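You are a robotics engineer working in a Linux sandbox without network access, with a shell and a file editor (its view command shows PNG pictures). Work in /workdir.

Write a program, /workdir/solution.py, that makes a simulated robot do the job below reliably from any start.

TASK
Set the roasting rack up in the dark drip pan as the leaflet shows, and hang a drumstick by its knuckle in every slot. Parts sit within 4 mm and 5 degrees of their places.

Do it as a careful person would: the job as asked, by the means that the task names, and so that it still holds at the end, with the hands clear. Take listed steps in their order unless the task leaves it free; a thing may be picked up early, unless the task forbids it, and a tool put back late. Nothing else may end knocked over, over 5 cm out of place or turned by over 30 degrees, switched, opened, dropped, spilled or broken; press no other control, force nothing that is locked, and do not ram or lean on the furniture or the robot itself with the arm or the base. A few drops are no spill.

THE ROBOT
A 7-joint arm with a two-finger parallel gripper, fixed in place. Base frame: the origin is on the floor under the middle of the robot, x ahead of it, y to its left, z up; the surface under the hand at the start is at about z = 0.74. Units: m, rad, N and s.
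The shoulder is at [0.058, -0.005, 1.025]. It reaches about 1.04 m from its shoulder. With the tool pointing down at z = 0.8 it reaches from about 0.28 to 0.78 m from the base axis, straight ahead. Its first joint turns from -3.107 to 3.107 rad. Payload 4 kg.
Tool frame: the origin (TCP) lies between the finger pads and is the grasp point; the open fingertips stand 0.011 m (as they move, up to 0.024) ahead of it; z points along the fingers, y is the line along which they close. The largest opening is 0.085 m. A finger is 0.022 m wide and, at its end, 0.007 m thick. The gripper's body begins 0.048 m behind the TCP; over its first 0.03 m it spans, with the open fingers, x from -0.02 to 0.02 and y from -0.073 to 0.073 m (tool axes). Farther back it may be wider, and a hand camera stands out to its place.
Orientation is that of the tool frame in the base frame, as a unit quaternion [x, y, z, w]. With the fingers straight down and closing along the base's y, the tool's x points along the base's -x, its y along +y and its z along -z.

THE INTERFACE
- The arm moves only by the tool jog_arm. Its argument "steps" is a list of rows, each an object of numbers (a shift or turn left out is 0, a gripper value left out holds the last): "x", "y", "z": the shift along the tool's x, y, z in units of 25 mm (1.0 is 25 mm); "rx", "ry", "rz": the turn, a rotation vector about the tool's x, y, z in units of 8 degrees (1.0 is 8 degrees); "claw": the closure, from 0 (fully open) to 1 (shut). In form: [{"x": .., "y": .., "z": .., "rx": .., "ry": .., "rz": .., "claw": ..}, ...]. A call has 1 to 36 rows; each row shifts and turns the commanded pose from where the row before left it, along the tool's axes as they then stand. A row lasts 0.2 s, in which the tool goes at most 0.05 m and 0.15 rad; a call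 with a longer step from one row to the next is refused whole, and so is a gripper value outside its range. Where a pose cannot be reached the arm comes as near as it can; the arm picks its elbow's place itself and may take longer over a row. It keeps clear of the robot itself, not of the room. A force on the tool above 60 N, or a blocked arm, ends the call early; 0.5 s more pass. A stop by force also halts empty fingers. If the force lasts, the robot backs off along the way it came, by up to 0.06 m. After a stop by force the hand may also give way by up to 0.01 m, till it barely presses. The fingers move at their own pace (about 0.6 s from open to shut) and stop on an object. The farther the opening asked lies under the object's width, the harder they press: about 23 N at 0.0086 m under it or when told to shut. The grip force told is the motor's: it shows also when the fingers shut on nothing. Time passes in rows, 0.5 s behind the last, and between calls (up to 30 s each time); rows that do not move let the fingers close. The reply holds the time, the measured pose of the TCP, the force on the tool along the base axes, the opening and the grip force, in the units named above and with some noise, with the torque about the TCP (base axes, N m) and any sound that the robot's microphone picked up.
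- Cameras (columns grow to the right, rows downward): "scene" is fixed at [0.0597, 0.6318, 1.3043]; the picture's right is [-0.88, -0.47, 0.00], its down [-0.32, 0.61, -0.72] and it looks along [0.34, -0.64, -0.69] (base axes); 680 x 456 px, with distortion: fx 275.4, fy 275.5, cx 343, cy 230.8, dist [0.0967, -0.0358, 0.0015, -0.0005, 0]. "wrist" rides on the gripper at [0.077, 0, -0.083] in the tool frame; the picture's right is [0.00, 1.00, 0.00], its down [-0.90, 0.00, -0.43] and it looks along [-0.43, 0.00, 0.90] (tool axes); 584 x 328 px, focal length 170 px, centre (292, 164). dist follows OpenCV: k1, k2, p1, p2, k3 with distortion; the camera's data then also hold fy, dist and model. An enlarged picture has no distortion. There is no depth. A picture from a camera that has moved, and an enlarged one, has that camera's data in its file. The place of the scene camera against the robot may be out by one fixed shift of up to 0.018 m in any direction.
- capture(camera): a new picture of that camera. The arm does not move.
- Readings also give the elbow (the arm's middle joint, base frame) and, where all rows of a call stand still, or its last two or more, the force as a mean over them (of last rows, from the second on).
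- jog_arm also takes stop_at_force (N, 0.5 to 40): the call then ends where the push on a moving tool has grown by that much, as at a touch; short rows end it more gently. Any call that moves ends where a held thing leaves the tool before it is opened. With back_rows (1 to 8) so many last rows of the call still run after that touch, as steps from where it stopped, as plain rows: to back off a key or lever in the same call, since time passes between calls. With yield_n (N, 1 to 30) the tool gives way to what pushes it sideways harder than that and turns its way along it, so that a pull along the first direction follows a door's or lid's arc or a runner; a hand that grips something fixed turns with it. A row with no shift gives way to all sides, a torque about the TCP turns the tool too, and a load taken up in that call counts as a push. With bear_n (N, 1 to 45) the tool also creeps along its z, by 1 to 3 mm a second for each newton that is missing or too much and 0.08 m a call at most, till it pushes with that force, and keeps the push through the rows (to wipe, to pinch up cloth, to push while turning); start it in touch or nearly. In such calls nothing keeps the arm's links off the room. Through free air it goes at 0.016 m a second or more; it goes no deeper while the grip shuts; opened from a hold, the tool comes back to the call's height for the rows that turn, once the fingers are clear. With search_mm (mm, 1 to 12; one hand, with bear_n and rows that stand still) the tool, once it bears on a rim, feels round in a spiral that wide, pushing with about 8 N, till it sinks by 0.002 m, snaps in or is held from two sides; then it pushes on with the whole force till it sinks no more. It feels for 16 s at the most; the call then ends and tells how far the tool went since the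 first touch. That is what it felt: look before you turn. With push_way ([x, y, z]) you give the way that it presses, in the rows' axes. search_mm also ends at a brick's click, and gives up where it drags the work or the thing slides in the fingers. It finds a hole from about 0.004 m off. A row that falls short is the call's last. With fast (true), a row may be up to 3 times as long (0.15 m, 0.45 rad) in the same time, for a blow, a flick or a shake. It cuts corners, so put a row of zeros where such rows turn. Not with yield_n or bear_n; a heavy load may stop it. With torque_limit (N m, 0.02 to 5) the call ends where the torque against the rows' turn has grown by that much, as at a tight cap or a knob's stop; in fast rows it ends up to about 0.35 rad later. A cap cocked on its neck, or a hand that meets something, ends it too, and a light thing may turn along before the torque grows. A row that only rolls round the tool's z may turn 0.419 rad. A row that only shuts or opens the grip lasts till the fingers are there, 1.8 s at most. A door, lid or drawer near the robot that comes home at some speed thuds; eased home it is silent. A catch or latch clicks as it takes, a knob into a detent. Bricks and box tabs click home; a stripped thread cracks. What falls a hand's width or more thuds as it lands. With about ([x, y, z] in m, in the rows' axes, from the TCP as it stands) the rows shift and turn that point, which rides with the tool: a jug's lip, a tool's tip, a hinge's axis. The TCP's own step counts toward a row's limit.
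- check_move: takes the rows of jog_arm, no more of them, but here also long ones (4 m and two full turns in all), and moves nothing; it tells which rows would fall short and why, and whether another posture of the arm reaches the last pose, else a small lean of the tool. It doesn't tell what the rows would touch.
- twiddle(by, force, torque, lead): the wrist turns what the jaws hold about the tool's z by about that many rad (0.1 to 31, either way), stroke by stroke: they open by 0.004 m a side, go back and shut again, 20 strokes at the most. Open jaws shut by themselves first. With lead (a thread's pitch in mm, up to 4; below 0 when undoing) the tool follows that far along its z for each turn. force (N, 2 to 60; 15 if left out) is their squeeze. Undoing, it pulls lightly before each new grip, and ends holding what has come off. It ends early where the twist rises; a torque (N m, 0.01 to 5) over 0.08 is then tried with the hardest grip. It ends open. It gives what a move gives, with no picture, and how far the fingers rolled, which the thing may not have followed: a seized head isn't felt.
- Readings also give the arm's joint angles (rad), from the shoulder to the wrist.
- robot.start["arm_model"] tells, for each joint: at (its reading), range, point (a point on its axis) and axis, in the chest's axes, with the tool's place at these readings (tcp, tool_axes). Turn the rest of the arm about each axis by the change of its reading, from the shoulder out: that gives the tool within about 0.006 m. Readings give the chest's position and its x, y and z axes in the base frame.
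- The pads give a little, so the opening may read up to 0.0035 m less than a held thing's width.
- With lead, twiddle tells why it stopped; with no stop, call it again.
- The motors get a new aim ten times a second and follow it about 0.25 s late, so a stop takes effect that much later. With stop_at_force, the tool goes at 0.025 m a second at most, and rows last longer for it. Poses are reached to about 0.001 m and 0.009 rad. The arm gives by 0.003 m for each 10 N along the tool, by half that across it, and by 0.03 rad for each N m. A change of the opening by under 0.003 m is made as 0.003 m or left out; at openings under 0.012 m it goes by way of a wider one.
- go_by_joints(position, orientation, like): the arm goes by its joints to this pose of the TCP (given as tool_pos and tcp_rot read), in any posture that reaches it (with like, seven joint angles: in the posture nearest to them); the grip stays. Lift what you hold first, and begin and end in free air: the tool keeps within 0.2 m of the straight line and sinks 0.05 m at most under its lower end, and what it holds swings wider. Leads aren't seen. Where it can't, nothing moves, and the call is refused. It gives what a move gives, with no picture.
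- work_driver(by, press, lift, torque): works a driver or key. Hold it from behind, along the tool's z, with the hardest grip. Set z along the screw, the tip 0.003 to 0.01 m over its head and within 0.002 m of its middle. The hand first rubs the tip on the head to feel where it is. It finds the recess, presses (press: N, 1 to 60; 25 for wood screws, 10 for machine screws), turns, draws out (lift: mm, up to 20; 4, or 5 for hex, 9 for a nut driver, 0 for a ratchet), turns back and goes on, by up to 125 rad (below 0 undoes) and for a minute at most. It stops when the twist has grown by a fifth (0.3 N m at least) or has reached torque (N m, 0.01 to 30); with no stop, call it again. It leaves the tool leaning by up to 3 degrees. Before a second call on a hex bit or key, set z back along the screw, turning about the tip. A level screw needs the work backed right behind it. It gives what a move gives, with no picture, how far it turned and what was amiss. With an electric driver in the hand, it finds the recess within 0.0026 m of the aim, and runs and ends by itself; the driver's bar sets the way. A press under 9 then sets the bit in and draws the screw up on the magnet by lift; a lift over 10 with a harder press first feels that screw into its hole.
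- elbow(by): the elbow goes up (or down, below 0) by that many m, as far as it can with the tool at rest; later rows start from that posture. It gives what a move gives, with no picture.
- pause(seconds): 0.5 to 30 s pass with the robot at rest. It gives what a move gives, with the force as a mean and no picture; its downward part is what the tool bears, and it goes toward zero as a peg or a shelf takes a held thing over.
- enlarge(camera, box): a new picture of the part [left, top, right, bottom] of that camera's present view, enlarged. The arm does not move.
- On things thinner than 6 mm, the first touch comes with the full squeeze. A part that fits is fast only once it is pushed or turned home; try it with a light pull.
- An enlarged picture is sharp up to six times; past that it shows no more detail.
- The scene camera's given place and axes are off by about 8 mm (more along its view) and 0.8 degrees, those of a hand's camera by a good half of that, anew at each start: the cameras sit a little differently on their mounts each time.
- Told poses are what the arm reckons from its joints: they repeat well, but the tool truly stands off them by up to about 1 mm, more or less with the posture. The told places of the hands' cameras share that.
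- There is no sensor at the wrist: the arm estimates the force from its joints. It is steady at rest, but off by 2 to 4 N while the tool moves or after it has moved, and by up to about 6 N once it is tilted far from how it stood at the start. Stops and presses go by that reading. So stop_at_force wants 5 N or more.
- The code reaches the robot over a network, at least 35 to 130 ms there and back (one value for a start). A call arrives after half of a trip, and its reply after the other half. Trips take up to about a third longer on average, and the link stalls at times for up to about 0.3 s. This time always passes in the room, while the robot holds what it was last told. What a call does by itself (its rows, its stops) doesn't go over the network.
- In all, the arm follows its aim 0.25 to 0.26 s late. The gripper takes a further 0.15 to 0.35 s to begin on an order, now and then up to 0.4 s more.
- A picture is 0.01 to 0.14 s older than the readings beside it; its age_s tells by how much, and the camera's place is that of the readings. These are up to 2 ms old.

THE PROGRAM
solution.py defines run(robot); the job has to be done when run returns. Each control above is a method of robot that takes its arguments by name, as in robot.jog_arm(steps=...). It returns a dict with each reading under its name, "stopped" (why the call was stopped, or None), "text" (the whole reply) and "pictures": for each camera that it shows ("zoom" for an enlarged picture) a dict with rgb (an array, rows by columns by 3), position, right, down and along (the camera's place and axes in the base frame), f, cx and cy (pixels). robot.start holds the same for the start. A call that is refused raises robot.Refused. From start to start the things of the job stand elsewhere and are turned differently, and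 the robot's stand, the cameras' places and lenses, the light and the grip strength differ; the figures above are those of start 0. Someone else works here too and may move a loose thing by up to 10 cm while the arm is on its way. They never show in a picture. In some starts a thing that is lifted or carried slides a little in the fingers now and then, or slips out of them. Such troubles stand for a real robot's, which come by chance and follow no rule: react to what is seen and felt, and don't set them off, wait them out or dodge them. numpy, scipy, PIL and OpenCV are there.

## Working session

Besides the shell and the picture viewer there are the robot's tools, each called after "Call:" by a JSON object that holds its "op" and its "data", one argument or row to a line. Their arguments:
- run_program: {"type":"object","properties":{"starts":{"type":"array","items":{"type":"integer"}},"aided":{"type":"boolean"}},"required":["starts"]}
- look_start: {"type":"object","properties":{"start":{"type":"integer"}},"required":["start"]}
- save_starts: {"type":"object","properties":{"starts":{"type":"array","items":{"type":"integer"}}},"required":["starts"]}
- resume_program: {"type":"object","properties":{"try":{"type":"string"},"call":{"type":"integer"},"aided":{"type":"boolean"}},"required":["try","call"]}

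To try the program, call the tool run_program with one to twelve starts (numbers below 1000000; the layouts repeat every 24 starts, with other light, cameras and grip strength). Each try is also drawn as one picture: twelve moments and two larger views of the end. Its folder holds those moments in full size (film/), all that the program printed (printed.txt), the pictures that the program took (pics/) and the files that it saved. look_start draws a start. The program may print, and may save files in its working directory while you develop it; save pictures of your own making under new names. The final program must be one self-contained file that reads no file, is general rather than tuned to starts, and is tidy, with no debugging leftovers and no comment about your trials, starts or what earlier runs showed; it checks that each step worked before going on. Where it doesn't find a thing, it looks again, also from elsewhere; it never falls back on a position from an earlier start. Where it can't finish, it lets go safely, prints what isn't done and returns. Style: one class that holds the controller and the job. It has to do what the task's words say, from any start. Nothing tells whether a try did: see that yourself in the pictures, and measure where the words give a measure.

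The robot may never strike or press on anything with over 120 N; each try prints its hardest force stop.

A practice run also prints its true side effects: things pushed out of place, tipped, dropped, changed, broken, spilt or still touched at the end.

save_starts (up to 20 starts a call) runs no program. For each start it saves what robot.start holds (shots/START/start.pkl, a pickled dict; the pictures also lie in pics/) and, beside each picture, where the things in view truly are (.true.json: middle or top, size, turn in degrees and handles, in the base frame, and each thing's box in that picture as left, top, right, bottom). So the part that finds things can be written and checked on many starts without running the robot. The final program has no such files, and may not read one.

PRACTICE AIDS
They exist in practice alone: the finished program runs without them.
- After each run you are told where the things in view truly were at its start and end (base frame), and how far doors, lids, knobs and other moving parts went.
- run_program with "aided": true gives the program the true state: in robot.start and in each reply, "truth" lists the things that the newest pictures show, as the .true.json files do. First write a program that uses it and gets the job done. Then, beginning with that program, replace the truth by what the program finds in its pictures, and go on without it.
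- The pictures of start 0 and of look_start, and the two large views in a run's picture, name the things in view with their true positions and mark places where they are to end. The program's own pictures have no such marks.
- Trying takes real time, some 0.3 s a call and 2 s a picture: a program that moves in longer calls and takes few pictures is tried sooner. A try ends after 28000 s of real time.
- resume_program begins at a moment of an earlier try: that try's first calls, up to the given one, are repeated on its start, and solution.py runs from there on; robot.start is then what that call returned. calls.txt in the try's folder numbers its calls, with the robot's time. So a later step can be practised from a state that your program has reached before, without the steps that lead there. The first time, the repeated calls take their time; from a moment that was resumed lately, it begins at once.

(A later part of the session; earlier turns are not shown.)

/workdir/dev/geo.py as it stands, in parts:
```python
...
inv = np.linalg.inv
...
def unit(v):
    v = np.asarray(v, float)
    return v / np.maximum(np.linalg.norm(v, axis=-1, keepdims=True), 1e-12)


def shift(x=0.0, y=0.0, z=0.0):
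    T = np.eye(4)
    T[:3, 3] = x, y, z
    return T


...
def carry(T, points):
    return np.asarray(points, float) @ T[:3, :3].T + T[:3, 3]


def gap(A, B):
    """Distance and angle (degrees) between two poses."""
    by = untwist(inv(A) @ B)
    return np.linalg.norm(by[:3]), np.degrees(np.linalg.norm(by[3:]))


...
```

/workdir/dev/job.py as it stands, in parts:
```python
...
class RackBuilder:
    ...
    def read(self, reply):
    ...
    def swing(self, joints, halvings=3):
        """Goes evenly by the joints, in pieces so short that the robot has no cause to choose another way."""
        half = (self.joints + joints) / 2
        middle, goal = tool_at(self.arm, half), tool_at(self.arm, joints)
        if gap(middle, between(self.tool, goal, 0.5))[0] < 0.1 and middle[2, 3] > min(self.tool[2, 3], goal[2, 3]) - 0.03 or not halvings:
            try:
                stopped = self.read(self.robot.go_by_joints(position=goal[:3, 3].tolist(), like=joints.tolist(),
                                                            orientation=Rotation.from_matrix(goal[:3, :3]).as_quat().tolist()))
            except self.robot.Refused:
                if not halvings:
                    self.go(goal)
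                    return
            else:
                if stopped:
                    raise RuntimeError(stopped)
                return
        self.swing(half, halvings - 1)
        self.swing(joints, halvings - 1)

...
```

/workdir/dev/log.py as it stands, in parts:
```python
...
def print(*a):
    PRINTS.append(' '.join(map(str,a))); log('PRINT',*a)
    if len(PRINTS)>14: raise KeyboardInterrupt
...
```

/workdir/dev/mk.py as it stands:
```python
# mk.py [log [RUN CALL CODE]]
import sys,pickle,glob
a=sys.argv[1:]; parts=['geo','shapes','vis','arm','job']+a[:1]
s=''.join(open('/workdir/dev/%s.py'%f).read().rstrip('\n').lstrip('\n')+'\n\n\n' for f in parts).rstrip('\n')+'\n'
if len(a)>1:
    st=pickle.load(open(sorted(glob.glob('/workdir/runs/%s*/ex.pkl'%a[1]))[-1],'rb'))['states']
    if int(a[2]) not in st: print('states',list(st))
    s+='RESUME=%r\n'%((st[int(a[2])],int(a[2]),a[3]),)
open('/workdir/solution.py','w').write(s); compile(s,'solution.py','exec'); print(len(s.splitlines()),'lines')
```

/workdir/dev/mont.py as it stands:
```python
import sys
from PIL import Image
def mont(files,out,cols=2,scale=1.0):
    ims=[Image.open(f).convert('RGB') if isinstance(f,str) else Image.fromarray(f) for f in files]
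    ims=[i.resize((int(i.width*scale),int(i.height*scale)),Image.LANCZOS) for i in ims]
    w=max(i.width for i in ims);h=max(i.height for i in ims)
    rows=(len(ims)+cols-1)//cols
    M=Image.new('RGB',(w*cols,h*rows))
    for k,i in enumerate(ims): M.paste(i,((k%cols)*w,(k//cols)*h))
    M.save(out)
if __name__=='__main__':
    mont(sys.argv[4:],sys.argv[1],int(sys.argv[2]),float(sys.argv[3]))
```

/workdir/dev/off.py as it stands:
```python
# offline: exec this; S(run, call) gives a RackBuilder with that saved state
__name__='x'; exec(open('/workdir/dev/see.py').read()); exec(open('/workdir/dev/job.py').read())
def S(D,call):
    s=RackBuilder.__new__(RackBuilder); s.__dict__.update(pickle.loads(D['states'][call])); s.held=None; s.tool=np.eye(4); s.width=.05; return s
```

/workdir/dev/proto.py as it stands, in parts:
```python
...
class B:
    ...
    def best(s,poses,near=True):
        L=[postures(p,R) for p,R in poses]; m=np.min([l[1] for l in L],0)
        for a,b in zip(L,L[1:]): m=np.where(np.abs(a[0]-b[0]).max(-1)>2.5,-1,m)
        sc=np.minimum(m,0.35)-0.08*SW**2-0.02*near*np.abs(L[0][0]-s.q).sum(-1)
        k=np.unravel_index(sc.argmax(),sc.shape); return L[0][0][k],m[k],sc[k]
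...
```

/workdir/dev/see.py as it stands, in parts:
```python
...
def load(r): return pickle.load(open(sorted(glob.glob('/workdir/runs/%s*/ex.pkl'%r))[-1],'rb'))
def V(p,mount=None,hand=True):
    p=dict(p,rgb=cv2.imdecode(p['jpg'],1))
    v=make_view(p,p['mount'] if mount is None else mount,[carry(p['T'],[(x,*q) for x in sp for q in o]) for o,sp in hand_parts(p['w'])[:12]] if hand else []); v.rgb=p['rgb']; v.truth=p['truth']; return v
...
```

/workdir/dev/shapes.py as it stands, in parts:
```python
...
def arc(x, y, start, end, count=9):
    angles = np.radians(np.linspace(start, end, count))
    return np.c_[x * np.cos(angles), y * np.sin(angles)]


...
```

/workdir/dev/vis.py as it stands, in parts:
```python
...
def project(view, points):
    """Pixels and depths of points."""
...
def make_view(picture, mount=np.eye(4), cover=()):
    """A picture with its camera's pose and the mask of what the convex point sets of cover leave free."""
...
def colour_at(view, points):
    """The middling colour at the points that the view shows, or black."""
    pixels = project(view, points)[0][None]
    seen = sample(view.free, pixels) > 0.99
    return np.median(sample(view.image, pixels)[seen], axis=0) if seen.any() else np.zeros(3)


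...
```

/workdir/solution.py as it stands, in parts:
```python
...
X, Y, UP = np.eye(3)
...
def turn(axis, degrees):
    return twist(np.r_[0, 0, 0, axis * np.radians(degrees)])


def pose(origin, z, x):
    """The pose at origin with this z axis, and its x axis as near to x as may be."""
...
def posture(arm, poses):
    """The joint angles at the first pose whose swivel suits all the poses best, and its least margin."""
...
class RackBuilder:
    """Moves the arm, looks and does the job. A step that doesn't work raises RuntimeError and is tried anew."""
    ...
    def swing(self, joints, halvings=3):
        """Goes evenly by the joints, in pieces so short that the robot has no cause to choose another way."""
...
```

View /workdir/runs/022_start8/film.png

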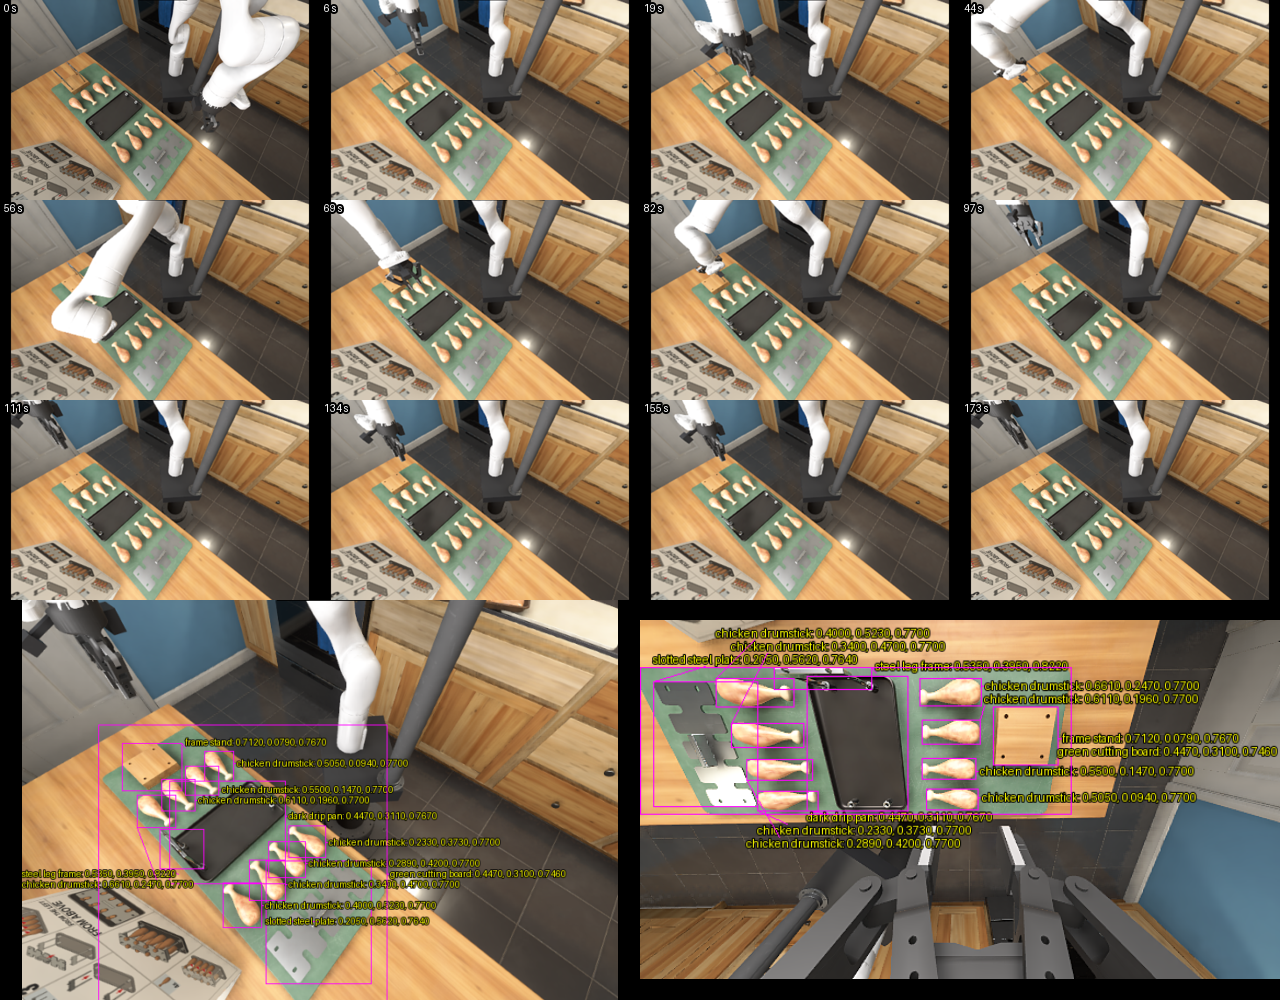

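```bash
cd /workdir/dev; for s in 0 4 6; do awk '/^hang \[-1.0, -0.028/{n++} n==1' ../runs/022_start$s/log.txt | cut -c1-130 | grep -v "pick \|plan\|inhand" | head -18; echo; done; tail -32 ../runs/022_start5/log.txt | cut -c1-150
```

```text
hang [-1.0, -0.028] t=335 call=180
    sticks 57 6 true 6 [0, 0, 1, 2, 2, 1]
    took w 43.6 F 13.7
    fit 58 STICK measure_stick 0.92 [ 0.7  0.6 -0.6  0.5  0.1  0.1] 
    fit 59 STICK measure_stick 0.94 [ 0.4 -0.8  1.  -2.3 -0.1  5. ] 
    fit 59 PLATE follow_plate 0.67 [-0.  -0.1  0.9  0.   0.   0.1] 
    fit 60 STICK measure_stick 1.00 [ 0.6  0.8  0.9 -0.2 -1.3  5.4] 
    fit 61 KNUCKLE find_knuckle 0.40 [ -3.9  -7.4   0.5   0.    0.  -75.3] 
    fit 62 PLATE follow_plate 0.89 [-0.1  0.4  1.4  0.   0.   0. ] 
    fit 66 KNUCKLE find_knuckle 0.97 [ 0.6 -0.5  0.5  0.   0.  -2. ] 
    fit 67 KNUCKLE find_knuckle 0.73 [ 0.6 -0.2  0.5  0.   0.   0.5] 
    fit 70 KNUCKLE find_knuckle 0.95 [0.6 0.3 0.5 0.  0.  2. ] 
    knuckles -1,84:29.1/81 -1,28:36.6/101
PRINT Trouble with a drumstick: it doesn't hang in its slot
recover [] t=395 call=211
    fit 71 PLATE follow_plate 0.89 [-0.1  0.6  1.3  0.   0.  -0. ] 
    fit 75 KNUCKLE find_knuckle 0.96 [ 0.6 -0.5  0.5  0.   0.  -1.9] 
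    fit 76 KNUCKLE find_knuckle 0.76 [ 0.6 -0.1  0.5  0.   0.  -1.2] 

hang [-1.0, -0.028] t=314 call=165
    sticks 53 6 true 6 [0, 0, 0, 1, 1, 1]
    took w 42.8 F 29.1
    fit 54 STICK measure_stick 0.96 [ 0.7  0.1 -0.2  0.  -0.6  0.4] 
    fit 55 STICK measure_stick 0.91 [ 0.1 -0.9 -0.1 -2.1 -1.   1.2] 
    fit 55 PLATE follow_plate 0.79 [-0.9 -0.9  0.9  0.   0.   0.4] 
    fit 56 STICK measure_stick 0.98 [ 0.8  0.1 -0.2 -0.6 -2.   0.9] 
    fit 57 KNUCKLE find_knuckle 0.40 [-0.3  1.   0.6  0.   0.  14.6] 
    fit 58 PLATE follow_plate 0.81 [-0.3 -0.1  1.8  0.   0.   0.2] 
    fit 62 KNUCKLE find_knuckle 0.97 [ 0.1  0.8  0.6  0.   0.  -1.9] 
    fit 63 KNUCKLE find_knuckle 0.89 [ 0.5 -0.   0.6  0.   0.   1.7] 
    fit 66 KNUCKLE find_knuckle 0.89 [ 0.3  0.3  0.6  0.   0.  -2.9] 
    knuckles -1,84:40.2/124 -1,28:37.7/105
PRINT Trouble with a drumstick: it doesn't hang in its slot
recover [] t=370 call=196
    fit 67 PLATE follow_plate 0.86 [-0.4 -0.4  1.6  0.   0.   0.2] 
    fit 71 KNUCKLE find_knuckle 0.94 [ 0.1  1.   0.6  0.   0.  -0.2] 
    fit 72 KNUCKLE find_knuckle 0.92 [0.5 0.2 0.6 0.  0.  2.3] 

hang [-1.0, -0.028] t=300 call=186
    sticks 55 6 true 6 [0, 0, 1, 1, 1, 1]
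    took w 43.3 F 21.6
    fit 56 STICK measure_stick 0.91 [ 0.6 -0.1 -0.4 -0.  -0.2  0.2] 
    fit 57 STICK measure_stick 0.94 [ 0.4 -1.   0.3 -1.9 -1.2  1.8] 
    fit 57 PLATE follow_plate 0.79 [-0.  -0.4  1.3  0.   0.  -0.5] 
    fit 58 STICK measure_stick 0.98 [ 0.6  0.3  1.  -1.  -1.5  1.7] 
    fit 59 KNUCKLE find_knuckle 0.38 [ 0.4 -0.9  0.5  0.   0.   5.9] 
    fit 60 PLATE follow_plate 0.89 [ 0.2  0.1  1.4  0.   0.  -0.4] 
    fit 64 KNUCKLE find_knuckle 0.94 [ 0.2  0.5  0.5  0.   0.  -1. ] 
    fit 65 KNUCKLE find_knuckle 0.87 [ 0.5  0.1  0.5  0.   0.  -0.1] 
    fit 68 KNUCKLE find_knuckle 0.76 [ 0.6 -0.3  0.5  0.   0.  -1.2] 
    knuckles -1,84:38.1/106 -1,28:37.4/98
PRINT Trouble with a drumstick: it doesn't hang in its slot
recover [] t=354 call=217
    fit 69 PLATE follow_plate 0.87 [ 0.2  0.2  1.5  0.   0.  -0.4] 
    fit 73 KNUCKLE find_knuckle 0.91 [ 0.1  0.6  0.5  0.   0.  -1.2] 
    fit 74 KNUCKLE find_knuckle 0.87 [ 0.5  0.1  0.5  0.   0.  -0.5] 

    fit 179 KNUCKLE find_knuckle 0.78 [-0.8 -0.7  0.6  0.   0.  -4.2] 
centre_plate [] t=1041 call=568
    fit 181 PLATE check_plate 0.71 [-0.2 -0.1  0.9  0.1  0.1 -0.2] 
    fit 181 RIM check_plate 2.00 [-0.4  0.3  0.1  0.   0.  -0.2] 
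    plate off [-0.6  1.7  0.4  0.1  0.1  0.1]
nudge [0.022, 0.008] t=1071 call=576
    pinch w 11.8 F 21.8
    fit 183 PLATE check_plate 0.70 [-0.8  0.1  0.6  0.2  0.3 -0.2] 
    fit 183 RIM check_plate 2.00 [ 1.2  0.4  0.1  0.   0.  -1. ] 
    plate off [-2.7  1.8  0.   0.2  0.3  0.9]
nudge [0.022, 0.008] t=1110 call=591
    pinch w 11.8 F 20.7
    fit 185 PLATE check_plate 0.71 [-0.7  0.   0.7  0.1  0.3 -0.2] 
    fit 185 RIM check_plate 2.00 [-0.2  0.5  0.1  0.   0.  -0.4] 
    plate off [-1.3  1.6  0.1  0.1  0.3  0.2]
    fit 186 PLATE follow_plate 0.91 [-0.6  0.7  1.6  0.   0.  -0.1] 
    fit 187 KNUCKLE find_knuckle 0.97 [-1.1  0.4  0.6  0.   0.  -0.5] 
    fit 188 KNUCKLE find_knuckle 0.90 [-0.3  0.2  0.6  0.   0.   3.4] 
    fit 189 KNUCKLE find_knuckle 1.00 [-0.7 -0.   0.6  0.   0.  -0.6] 
    fit 190 KNUCKLE find_knuckle 0.97 [-1.3 -0.   0.6  0.   0.  -1.6] 
    fit 191 KNUCKLE find_knuckle 0.82 [-1.2  0.2  0.6  0.   0.  -1.1] 
    fit 192 KNUCKLE find_knuckle 0.98 [-0.6 -0.1  0.6  0.   0.   1.4] 
    fit 193 KNUCKLE find_knuckle 0.92 [-0.3 -0.3  0.6  0.   0.   1. ] 
    fit 194 KNUCKLE find_knuckle 0.84 [-0.7 -0.2  0.6  0.   0.  -1.8] 
    fit 195 PLATE follow_plate 0.92 [-0.8  1.1  1.6  0.   0.  -0.1] 
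    fit 196 KNUCKLE find_knuckle 0.89 [-0.8  1.   0.6  0.   0.  -0.6] 
    fit 197 KNUCKLE find_knuckle 1.00 [-0.6  0.3  0.6  0.   0.   0.4] 
    fit 198 KNUCKLE find_knuckle 1.00 [-0.5  0.6  0.6  0.   0.  -2.6] 
    fit 199 KNUCKLE find_knuckle 0.82 [-1.4  0.5  0.6  0.   0.  -2.8] 
    knuckles -1,84:36.3/-2 -1,28:37.8/-4 -1,-28:36.1/-1 1,84:37.0/6 1,28:37.3/5
PRINT Not done: 3 of the drumsticks.
END t=1154 calls=622 pics=200 real=1146 cpu=84
```

```bash
cd /workdir/dev; python see.py 022_start0 4 0.75 61 66 67 70 022_start5:187 188 189 190 191 192 193 194; cat > /tmp/t2.py <<'E'
exec(open('/workdir/dev/off.py').read())
for r,ks in(('022_start0',(66,67,70)),('022_start5',range(187,195))):
    D=load(r)
    for k in ks:
        v=V(D['pics'][k]); T=[T for j,n,T,s in D['fits'] if j==k][-1]; print(k,round(v.f),colour_at(v,carry(T,np.c_[arc(0.006, 0.004, 0, 315, 8), np.full(8, 0.005)])),colour_at(v,carry(T,np.c_[arc(0.012, 0.0085, 0, 315, 8), np.full(8, 0.002)])))
E
python /tmp/t2.py
```

```text
66 811 [241.51 249.55 231.9 ] [234.9  222.8  184.95]
67 796 [218.43 200.31 163.68] [176.77 157.91 124.83]
70 782 [219.61 202.83 168.14] [188.51 169.76 138.32]
187 816 [254.84 254.88 247.37] [254.77 249.72 212.11]
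188 867 [254.19 237.56 195.66] [209.19 186.09 150.34]
189 895 [250.36 254.55 237.94] [247.52 235.76 196.93]
190 803 [254.76 254.63 246.98] [248.11 235.98 199.02]
191 787 [242.6  218.03 177.41] [202.32 179.02 142.75]
192 886 [254.78 254.82 252.83] [252.15 238.12 197.57]
193 878 [231.94 213.9  179.87] [194.85 173.41 139.98]
194 773 [224.81 201.11 164.5 ] [191.38 169.66 135.68]
```

View /workdir/m1.png

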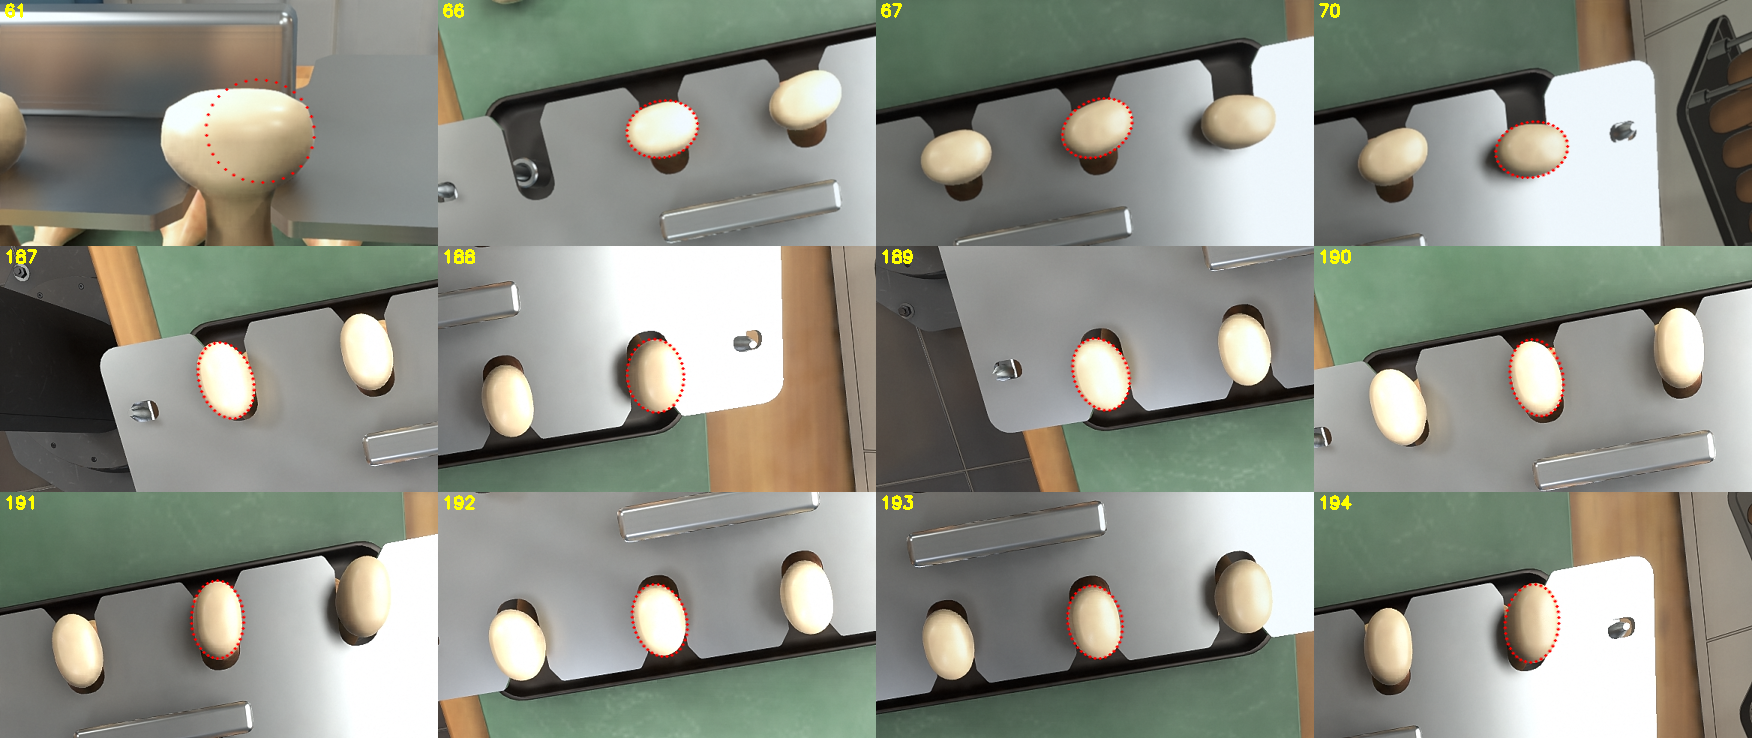

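```bash
cd /workdir/dev; for s in 0 4 6; do echo == $s; grep -h REFUSED ../runs/022_start$s/log.txt | sed 's/.*nothing moved//' | awk '!seen[substr($0,1,14)]++' | head -12; done; grep -n -B3 -A3 "fell short" ../runs/022_start4/log.txt | cut -c1-170 | head -20;  grep -n -B6 -A1 "near frame: the arm fell short" ../runs/022_start0/log.txt | cut -c1-170;  grep -n -B5 -A1 "far frame: the arm fell short" ../runs/022_start3/log.txt | cut -c1-170; sed -n 44,56p ../runs/022_start0/calls.txt | cut -c1-200
```

```text
== 0
 [0.84, -0.01, -0.02, 2.13, -0.44, 0.72, 1.0] [1.76, 0.45, 0.0, 1.52, 0.46, 1.29, -1.92] False
 [1.24, 0.22, -0.08, 1.83, 0.02, 1.0, -0.48] [1.76, 0.45, 0.0, 1.52, 0.46, 1.29, -1.92] False
 [1.49, 0.34, -0.05, 1.67, 0.24, 1.14, -1.19] [1.76, 0.45, 0.0, 1.52, 0.46, 1.29, -1.92] False
 [1.64, 0.4, 0.01, 1.59, 0.33, 1.21, -1.54] [1.76, 0.45, 0.0, 1.52, 0.46, 1.29, -1.92] False
 [1.85, 1.28, 0.8, 1.9, 0.56, 0.8, -2.48] [1.89, 1.14, 0.88, 1.92, 0.59, 0.86, -2.37] True
 [1.87, 1.18, 0.84, 1.93, 0.59, 0.84, -2.42] [1.89, 1.14, 0.88, 1.92, 0.59, 0.86, -2.37] True
 [1.9, 1.15, 0.88, 1.95, 0.59, 0.84, -2.38] [1.89, 1.14, 0.88, 1.92, 0.59, 0.86, -2.37] True
 [0.86, -0.01, 0.0, 2.13, -0.44, 0.71, 1.0] [1.76, 0.45, 0.0, 1.52, 0.46, 1.29, -1.92] False
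 [1.25, 0.22, -0.07, 1.83, 0.02, 1.0, -0.47] [1.76, 0.45, 0.0, 1.52, 0.46, 1.29, -1.92] False
 [1.5, 0.34, -0.04, 1.67, 0.24, 1.15, -1.2] [1.76, 0.45, 0.0, 1.52, 0.46, 1.29, -1.92] False
 [1.65, 0.4, 0.01, 1.59, 0.34, 1.22, -1.54] [1.76, 0.45, 0.0, 1.52, 0.46, 1.29, -1.92] False
 [0.81, -0.01, -0.05, 2.13, -0.45, 0.72, 1.0] [1.76, 0.45, 0.0, 1.52, 0.46, 1.29, -1.92] False
== 4
 [1.8, 0.85, 1.33, 1.86, -0.45, 0.38, -0.85] [1.73, 0.88, 1.11, 2.03, 0.89, 0.54, 0.99] True
 [1.74, 0.83, 1.1, 2.06, 0.96, 0.56, 0.96] [1.67, 0.9, 0.89, 2.21, 2.23, 0.69, 2.83] True
 [1.43, 1.25, 0.49, 2.28, 2.22, 1.15, 2.46] [2.07, 0.74, 1.63, 2.2, 2.6, 0.23, 2.74] False
 [1.75, 0.95, 1.06, 2.26, 2.41, 0.7, 2.64] [2.07, 0.74, 1.63, 2.2, 2.6, 0.23, 2.74] False
 [1.94, 0.79, 1.36, 2.26, 2.52, 0.49, 2.73] [2.07, 0.74, 1.63, 2.2, 2.6, 0.23, 2.74] False
 [1.84, 0.98, 1.03, 2.06, 0.13, 0.44, -1.82] [1.96, 1.53, 1.09, 1.95, 0.3, 0.47, -2.22] True
 [1.89, 1.1, 1.08, 2.05, 0.14, 0.45, -1.87] [1.9, 1.25, 1.06, 2.01, 0.22, 0.46, -2.02] True
 [1.9, 1.13, 1.05, 2.06, 0.28, 0.46, -2.02] [1.9, 1.25, 1.06, 2.01, 0.22, 0.46, -2.02] True
 [1.89, 1.19, 1.02, 2.03, 0.37, 0.47, -2.15] [1.96, 1.53, 1.09, 1.95, 0.3, 0.47, -2.22] True
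 [1.88, 1.2, 0.98, 2.04, 0.53, 0.5, -2.32] [1.92, 1.36, 1.05, 1.99, 0.34, 0.47, -2.19] True
 [1.87, 1.24, 0.93, 2.01, 0.65, 0.55, -2.46] [1.96, 1.53, 1.09, 1.95, 0.3, 0.47, -2.22] True
 [1.88, 1.31, 0.94, 2.0, 0.65, 0.56, -2.49] [1.96, 1.53, 1.09, 1.95, 0.3, 0.47, -2.22] True
== 6
 [1.74, 1.0, 0.63, 1.47, 0.46, 0.82, -2.12] [2.02, 1.39, 0.9, 1.62, 0.69, 0.71, -2.43] True
 [1.82, 1.08, 0.7, 1.52, 0.52, 0.79, -2.19] [1.88, 1.2, 0.77, 1.54, 0.57, 0.77, -2.27] True
 [1.86, 1.12, 0.74, 1.55, 0.55, 0.78, -2.23] [1.88, 1.2, 0.77, 1.54, 0.57, 0.77, -2.27] True
 [1.89, 1.18, 0.77, 1.56, 0.58, 0.77, -2.26] [2.02, 1.39, 0.9, 1.62, 0.69, 0.71, -2.43] True
 [1.88, 1.17, 0.7, 1.6, 0.74, 0.8, -2.4] [1.96, 1.29, 0.83, 1.59, 0.63, 0.74, -2.35] True
 [1.87, 1.19, 0.65, 1.6, 0.86, 0.85, -2.5] [2.02, 1.39, 0.9, 1.62, 0.69, 0.71, -2.43] True
 [1.88, 1.22, 0.64, 1.62, 0.94, 0.88, -2.58] [2.02, 1.39, 0.9, 1.62, 0.69, 0.71, -2.43] True
 [1.42, 1.17, 0.97, 0.87, 0.05, 1.95, -2.74] [0.81, 0.97, -0.0, 0.71, 0.48, 1.88, 2.43] True
 [1.42, 1.18, 0.99, 0.87, 0.05, 1.95, -2.74] [0.76, 0.96, -0.15, 0.73, 0.58, 1.89, 2.37] True
74-    REFUSED go_by_joints it found no way there; nothing moved [1.75, 0.95, 1.06, 2.26, 2.41, 0.7, 2.64] [2.07, 0.74, 1.63, 2.2, 2.6, 0.23, 2.74] False
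75-    REFUSED go_by_joints it found no way there; nothing moved [1.94, 0.79, 1.36, 2.26, 2.52, 0.49, 2.73] [2.07, 0.74, 1.63, 2.2, 2.6, 0.23, 2.74] False
76-    REFUSED go_by_joints it found no way there; nothing moved [1.94, 0.79, 1.36, 2.26, 2.52, 0.49, 2.73] [2.0, 0.77, 1.49, 2.23, 2.56, 0.36, 2.74] False
77:PRINT Trouble with a drumstick: the arm fell short
78-recover [] t=249 call=122
79-    fit 30 PLATE follow_plate 0.89 [-0.7 -0.4  1.6  0.   0.   0.2] 
80-    fit 38 KNUCKLE find_knuckle 0.84 [ 0.3  0.4  0.6  0.   0.  -3.8] 
33-seat_frame [-1.0] t=88 call=44
34-    fit 14 FRAME_END measure_frame 0.75 [-12.    0.1  29.8  -0.2   5.   -0.1] 
35-    fit 14 RIM measure_frame 0.87 [-1.   1.   0.   0.   0.  -0.2] 
36-    STOP 96.9 stopped in row 4: the force on the tool changed by as much as was asked; the commanded pose now lies on the row's line, as far along as the tool got 
37-    fit 15 FRAME_END measure_frame 0.65 [-7.6  0.5 20.4 -0.1  3.6 -0.2] 
38-    fit 15 RIM measure_frame 0.90 [-1.1  1.   0.   0.   0.  -0.2] 
39:PRINT Trouble with the near frame: the arm fell short
40-recover [] t=101 call=54
16-    fit 9 FRAME fit_frame 0.67 [-0.7  1.3 -0.4  1.3  0.  -0.2] 
17-    took w 6.8 F 42.1
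18-seat_frame [1.0] t=49 call=24
19-    fit 10 FRAME_END measure_frame 0.94 [ 0.2 -1.4 -0.6 -0.1  1.3  0.2] 
20-    fit 10 RIM measure_frame 0.96 [-1.   0.3  0.1  0.   0.   0.1] 
21:PRINT Trouble with the far frame: the arm fell short
22-recover [] t=64 call=32
44 88.1 s jog_arm
45 89.3 s go_by_joints
46 92.7 s go_by_joints
47 93.7 s go_by_joints
48 93.9 s enlarge
49 95.4 s jog_arm
50 96.9 s jog_arm
51 98.0 s jog_arm
52 99.3 s go_by_joints
53 99.4 s enlarge
54 101.0 s jog_arm
55 104.7 s go_by_joints
56 105.7 s jog_arm
```

```bash
cd /workdir; ls runs/022_start6/film | head -20; python dev/mont.py m1.png 3 0.9 runs/022_start6/film/*0[234]*.png 2>&1 | tail -1
```

```text
00_0s.png
01_74s.png
02_132s.png
03_278s.png
04_553s.png
05_864s.png
06_1080s.png
07_1478s.png
08_2021s.png
09_2629s.png
10_2918s.png
11_3356s.png
```

```bash
cd /workdir/dev; python see.py 022_start0 3 1 10 14 15 022_start3:10 022_start8:14 022_start8:15; sed -n 24,34p ../runs/022_start3/calls.txt; sed -n 42,50p ../runs/022_start8/calls.txt; sed -n 33,56p ../runs/022_start0/log.txt | cut -c1-140
```

```text
24 49.4 s jog_arm
25 51.3 s go_by_joints
26 53.3 s go_by_joints
27 54.5 s go_by_joints
28 54.6 s enlarge
29 56.3 s jog_arm
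30 58.7 s jog_arm
31 61.0 s jog_arm
32 64.5 s jog_arm
33 65.6 s jog_arm
34 70.3 s go_by_joints
42 79.3 s jog_arm
43 82.0 s jog_arm
44 83.2 s jog_arm
45 84.6 s jog_arm
46 87.6 s go_by_joints
47 88.9 s jog_arm
48 92.1 s go_by_joints
49 92.2 s capture
50 96.6 s go_by_joints
seat_frame [-1.0] t=88 call=44
    fit 14 FRAME_END measure_frame 0.75 [-12.    0.1  29.8  -0.2   5.   -0.1] 
    fit 14 RIM measure_frame 0.87 [-1.   1.   0.   0.   0.  -0.2] 
    STOP 96.9 stopped in row 4: the force on the tool changed by as much as was asked; the commanded pose now lies on the row's line, as far
    fit 15 FRAME_END measure_frame 0.65 [-7.6  0.5 20.4 -0.1  3.6 -0.2] 
    fit 15 RIM measure_frame 0.90 [-1.1  1.   0.   0.   0.  -0.2] 
PRINT Trouble with the near frame: the arm fell short
recover [] t=101 call=54
put_down [] t=101 call=54
PRINT Trouble with letting go: the arm fell short
PRINT Trouble with letting go: the arm fell short
put_down [] t=107 call=57
PRINT Trouble with letting go: the arm fell short
set_frame [-1.0] t=109 call=59
pick_frame [] t=111 call=60
    fit 16 STAND spot_stand 0.93 [ 0.8 -0.   0.   0.   0.  -0.2] 
    fit 16 FRAME fit_frame 0.25 [ 0.2 78.8 -0.5 -1.7  0.  -0.1] 
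    fit 16 FRAME fit_frame 0.95 [-0.1 -1.2 -0.5 -1.5  0.  -0.1] 
    fit 17 STAND spot_stand 0.91 [-0.1 -0.3  0.   0.   0.  -0.3] 
    fit 17 FRAME fit_frame 0.14 [-0.5 78.6 -0.5 -2.2  0.  -0.3] 
    fit 17 FRAME fit_frame 0.79 [-1.3 -1.9 -0.5 -1.6  0.  -0.4] 
    took w 6.8 F 23.1
seat_frame [-1.0] t=124 call=68
    fit 18 FRAME_END measure_frame 0.96 [ 0.9  0.6 -2.8 -0.   2.4 -0.3] 
```

View /workdir/m1.png

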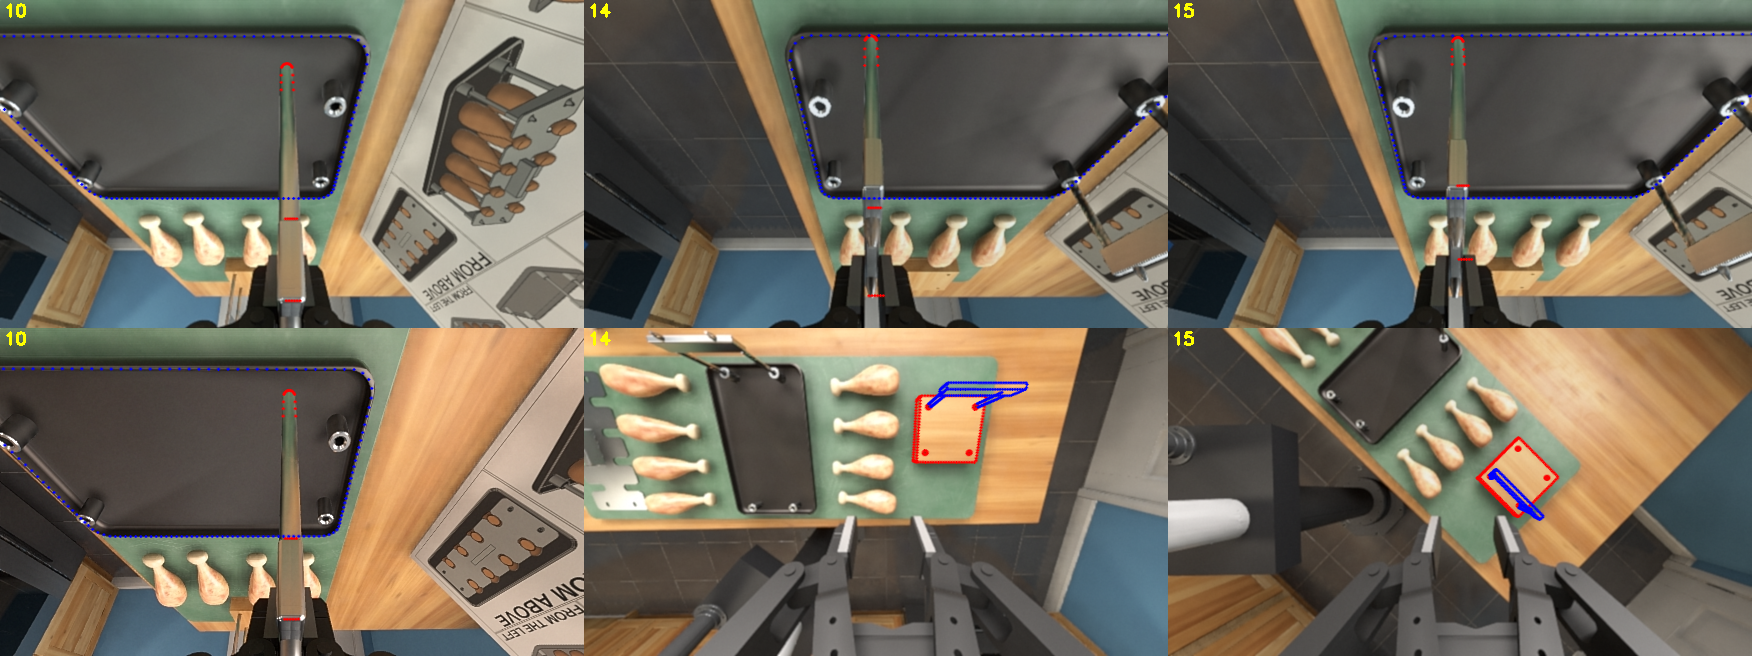

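```bash
cd /workdir/dev
cat > /tmp/t3.py <<'E'
exec(open('/workdir/dev/off.py').read())
ims=[];best=[]
for r in('022_start6','022_start0'):
    D=load(r)
    for k,p in enumerate(D['pics']):
        if p['f']>200: continue
        T=shift(*p['position']); T[:3,:3]=np.column_stack([p[n] for n in('right','down','along')])
        q=carry(inv(T),np.linspace((0,.2,.75),(.06,.63,1.3),12)); px=q[:,:2]/q[:,2:]*p['f']
        n=((q[:,2]>.05)&(abs(px[:,0])<290)&(abs(px[:,1])<160)).sum()
        if n>1 and all(gap(T,B[3])[0]>.08 for B in best): best.append((n,r,k,T,p))
best.sort(key=lambda b:-b[0]); pickle.dump(best[:6],open('/tmp/mast.pkl','wb'))
for n,r,k,T,p in best[:6]:
    v=V(p); im=v.rgb.copy(); cv2.putText(im,'%s:%d'%(r[-1],k),(4,16),0,.55,(255,255,0),2); ims.append(im); print(n,r,k,T[:3,3])
mont(ims,'/workdir/m1.png',3,1)
E
python /tmp/t3.py; cat ../start0/pics/000_scene.json | head -c 600; python - <<'E'
import pickle,glob
s=pickle.load(open('/workdir/shots/0/start.pkl','rb')); print(s.keys()); print(s['arm_model'].keys())
for k in range(12):
    s=pickle.load(open('/workdir/shots/%d/start.pkl'%k,'rb')); print(k,[round(x,3) for x in s['pictures']['scene']['position']],s['chest position'])
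E
```

```text
7 022_start6 81 [0.35 0.57 1.16]
7 022_start6 97 [0.5  0.41 1.16]
6 022_start6 0 [0.42 0.32 1.17]
6 022_start6 89 [0.17 0.65 1.17]
5 022_start6 16 [0.19 0.57 1.13]
5 022_start6 79 [0.27 0.4  1.11]
{"position": [0.0597, 0.6318, 1.3043], "right": [-0.8829, -0.4695, 0.0], "down": [-0.3241, 0.6096, -0.7234], "along": [0.3396, -0.6388, -0.6904], "f": 275.4, "cx": 343.0, "cy": 230.8, "fy": 275.5, "dist": [0.0967, -0.0358, 0.0015, -0.0005, 0], "model": "radial", "age_s": 0.042}dict_keys(['stopped', 'text', 'clock', 'tool_pos', 'tcp_rot', 'wrist_force', 'moment', 'gripper_width', 'gripper_force', 'joint angles', 'elbow', 'chest position', 'chest axes', 'pictures', 'arm_model'])
dict_keys(['at', 'range', 'point', 'axis', 'slides', 'tcp', 'tool_axes'])
0 [np.float64(0.06), np.float64(0.632), np.float64(1.304)] [0.0001, 0.0001, 1.0247]
1 [np.float64(0.399), np.float64(0.499), np.float64(1.296)] [0.0, -0.0, 1.0247]
2 [np.float64(0.399), np.float64(0.638), np.float64(1.458)] [0.0001, 0.0001, 1.0247]
3 [np.float64(0.389), np.float64(0.639), np.float64(1.439)] [0.0003, 0.0001, 1.0246]
4 [np.float64(0.388), np.float64(0.637), np.float64(1.462)] [0.0001, 0.0, 1.0247]
5 [np.float64(0.395), np.float64(0.638), np.float64(1.459)] [0.0, -0.0001, 1.025]
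6 [np.float64(0.396), np.float64(0.641), np.float64(1.456)] [-0.0002, 0.0002, 1.0248]
7 [np.float64(0.063), np.float64(0.639), np.float64(1.301)] [0.0, -0.0, 1.0246]
8 [np.float64(0.219), np.float64(0.636), np.float64(1.458)] [0.0, 0.0, 1.0248]
9 [np.float64(0.398), np.float64(0.496), np.float64(1.296)] [-0.0001, -0.0, 1.0248]
10 [np.float64(0.228), np.float64(0.637), np.float64(1.3)] [-0.0001, 0.0002, 1.0247]
11 [np.float64(0.219), np.float64(0.64), np.float64(1.298)] [0.0001, 0.0, 1.0248]
```

View /workdir/m1.png

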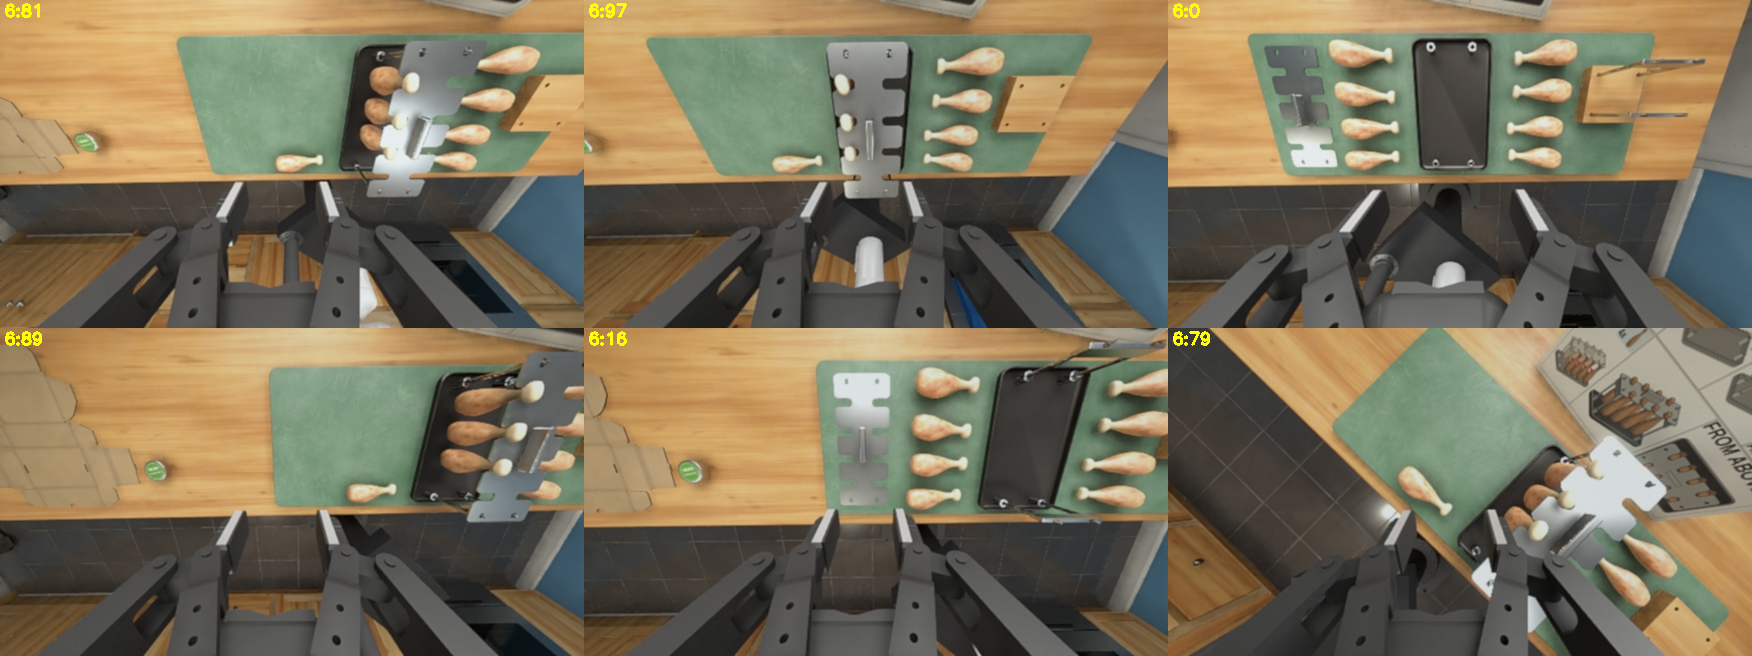

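```bash
cd /workdir; python dev/mk.py >/dev/null; cat >> solution.py <<'E'

def run(robot):
    import pickle
    s=RackBuilder(robot); out=[]
    for at in ((0.55,-0.1,1.3),(0.62,0.25,1.5)):
        best=None
        for roll in range(0,360,30):
            for up in (0,):
                at=np.array(at); eye=pose(at,np.array((0,0.42,1.35))-at,np.cross(np.array((0,0.42,1.35))-at,UP))@turn(UP,roll)@turn(X,20)
                T=eye@inv(s.camera); q,m=posture(s.arm,[T])
                if best is None or m>best[0]: best=(m,q,T)
        print(best[0])
        try: s.swing(best[1])
        except Exception as e: print(e)
        out.append(robot.capture(camera='wrist')['pictures']['wrist'])
    pickle.dump((out,robot.start['pictures']['scene']['position']),open('mast.pkl','wb'))
E
```

```text
(no output)
```

Call:
{"op": "run_program", "data": {
  "starts": [0,4],
  "aided": true
}}

```text
start 0: the program ran to its end; ended at 13 s after 8 calls; force stops 0; side effects: none; picture: runs/023_start0/film.png
truly, at the start (base frame, m): dark drip pan middle [0.513, 0.179, 0.767], turned -45.0 degrees; steel leg frame middle [0.751, -0.078, 0.824], turned -45.0 degrees; steel leg frame middle [0.808, -0.022, 0.824], turned -45.0 degrees; slotted steel plate middle [0.221, 0.439, 0.764], turned -60.0 degrees; chicken drumstick middle [0.298, 0.239, 0.77], turned 48.0 degrees; chicken drumstick middle [0.354, 0.287, 0.77], turned 45.0 degrees; chicken drumstick middle [0.403, 0.337, 0.77], turned 40.0 degrees; chicken drumstick middle [0.463, 0.391, 0.77], turned 44.0 degrees; chicken drumstick middle [0.573, -0.037, 0.77], turned -140.0 degrees; chicken drumstick middle [0.617, 0.017, 0.77], turned -134.0 degrees; chicken drumstick middle [0.678, 0.067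, 0.77], turned -136.0 degrees; chicken drumstick middle [0.728, 0.118, 0.77], turned -131.0 degrees; green cutting board middle [0.513, 0.179, 0.746], turned -45.0 degrees; frame stand middle [0.78, -0.049, 0.767], turned -45.0 degrees; drumstick rack leaflet middle [0.725, 0.387, 0.873], turned -42.0 degrees
truly, at the end (base frame, m): dark drip pan middle [0.513, 0.179, 0.767], turned -45.0 degrees; steel leg frame middle [0.751, -0.078, 0.824], turned -45.0 degrees; steel leg frame middle [0.808, -0.022, 0.824], turned -45.0 degrees; slotted steel plate middle [0.221, 0.439, 0.764], turned -60.0 degrees; chicken drumstick middle [0.298, 0.239, 0.77], turned 48.0 degrees; chicken drumstick middle [0.354, 0.287, 0.77], turned 45.0 degrees; chicken drumstick middle [0.403, 0.337, 0.77], turned 40.0 degrees; chicken drumstick middle [0.463, 0.391, 0.77], turned 44.0 degrees; chicken drumstick middle [0.573, -0.037, 0.77], turned -140.0 degrees; chicken drumstick middle [0.617, 0.017, 0.77], turned -134.0 degrees; chicken drumstick middle [0.678, 0.067, 0.77], turned -136.0 degrees; chicken drumstick middle [0.728, 0.118, 0.77], turned -131.0 degrees
0.36373191771697244
-0.16973098725816

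start 4: the program ran to its end; ended at 19 s after 11 calls; force stops 0; side effects: none; picture: runs/023_start4/film.png
truly, at the start (base frame, m): dark drip pan middle [0.561, 0.19, 0.767], turned -46.0 degrees; steel leg frame middle [0.797, -0.068, 0.824], turned -46.0 degrees; steel leg frame middle [0.854, -0.012, 0.824], turned -46.0 degrees; slotted steel plate middle [0.291, 0.526, 0.764], turned 21.0 degrees; chicken drumstick middle [0.346, 0.251, 0.77], turned 47.0 degrees; chicken drumstick middle [0.402, 0.299, 0.77], turned 45.0 degrees; chicken drumstick middle [0.452, 0.349, 0.77], turned 40.0 degrees; chicken drumstick middle [0.511, 0.402, 0.77], turned 43.0 degrees; chicken drumstick middle [0.62, -0.026, 0.77], turned -140.0 degrees; chicken drumstick middle [0.664, 0.028, 0.77], turned -134.0 degrees; chicken drumstick middle [0.725, 0.078, 0.77], turned -136.0 degrees; chicken drumstick middle [0.775, 0.128, 0.77], turned -132.0 degrees; green cutting board middle [0.561, 0.19, 0.746], turned -46.0 degrees
truly, at the end (base frame, m): dark drip pan middle [0.561, 0.19, 0.767], turned -46.0 degrees; steel leg frame middle [0.797, -0.068, 0.824], turned -46.0 degrees; steel leg frame middle [0.854, -0.012, 0.824], turned -46.0 degrees; slotted steel plate middle [0.291, 0.526, 0.764], turned 21.0 degrees; chicken drumstick middle [0.346, 0.251, 0.77], turned 47.0 degrees; chicken drumstick middle [0.402, 0.299, 0.77], turned 45.0 degrees; chicken drumstick middle [0.452, 0.349, 0.77], turned 40.0 degrees; chicken drumstick middle [0.511, 0.402, 0.77], turned 43.0 degrees; chicken drumstick middle [0.62, -0.026, 0.77], turned -140.0 degrees; chicken drumstick middle [0.664, 0.028, 0.77], turned -134.0 degrees; chicken drumstick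 middle [0.725, 0.078, 0.77], turned -136.0 degrees; chicken drumstick middle [0.775, 0.128, 0.77], turned -132.0 degrees
0.3641143880998152
-0.17191109866859383
```

```bash
cd /workdir; cat > /tmp/t4.py <<'E'
exec(open('/workdir/dev/off.py').read())
ims=[]
for r in(0,4):
    P,c=pickle.load(open('/workdir/runs/023_start%d/mast.pkl'%r,'rb'))
    for p in P:
        v=make_view(p); im=cv2.resize(np.array(p['rgb']),None,fx=1.5,fy=1.5); q=project(v,[c])[0][0]*1.5; cv2.circle(im,tuple(np.int32(q).tolist()),5,(255,0,0),1); ims.append(im)
mont(ims,'/workdir/m1.png',2,1)
B=pickle.load(open('/tmp/mast.pkl','rb')); A=[];b=[]
for (n,r,k,T,p),px in zip((B[0],B[2]),((291,237),(215,265))):
    d=unit(T[:3,:3]@((px[0]-p['cx'])/p['f'],(px[1]-p['cy'])/p['f'],1)); M=np.eye(3)-np.outer(d,d); A.append(M); b.append(M@T[:3,3])
print(np.linalg.lstsq(np.vstack(A),np.concatenate(b))[0].round(3))
E
python /tmp/t4.py
```

```text
[-0.06  0.18  0.74]
```

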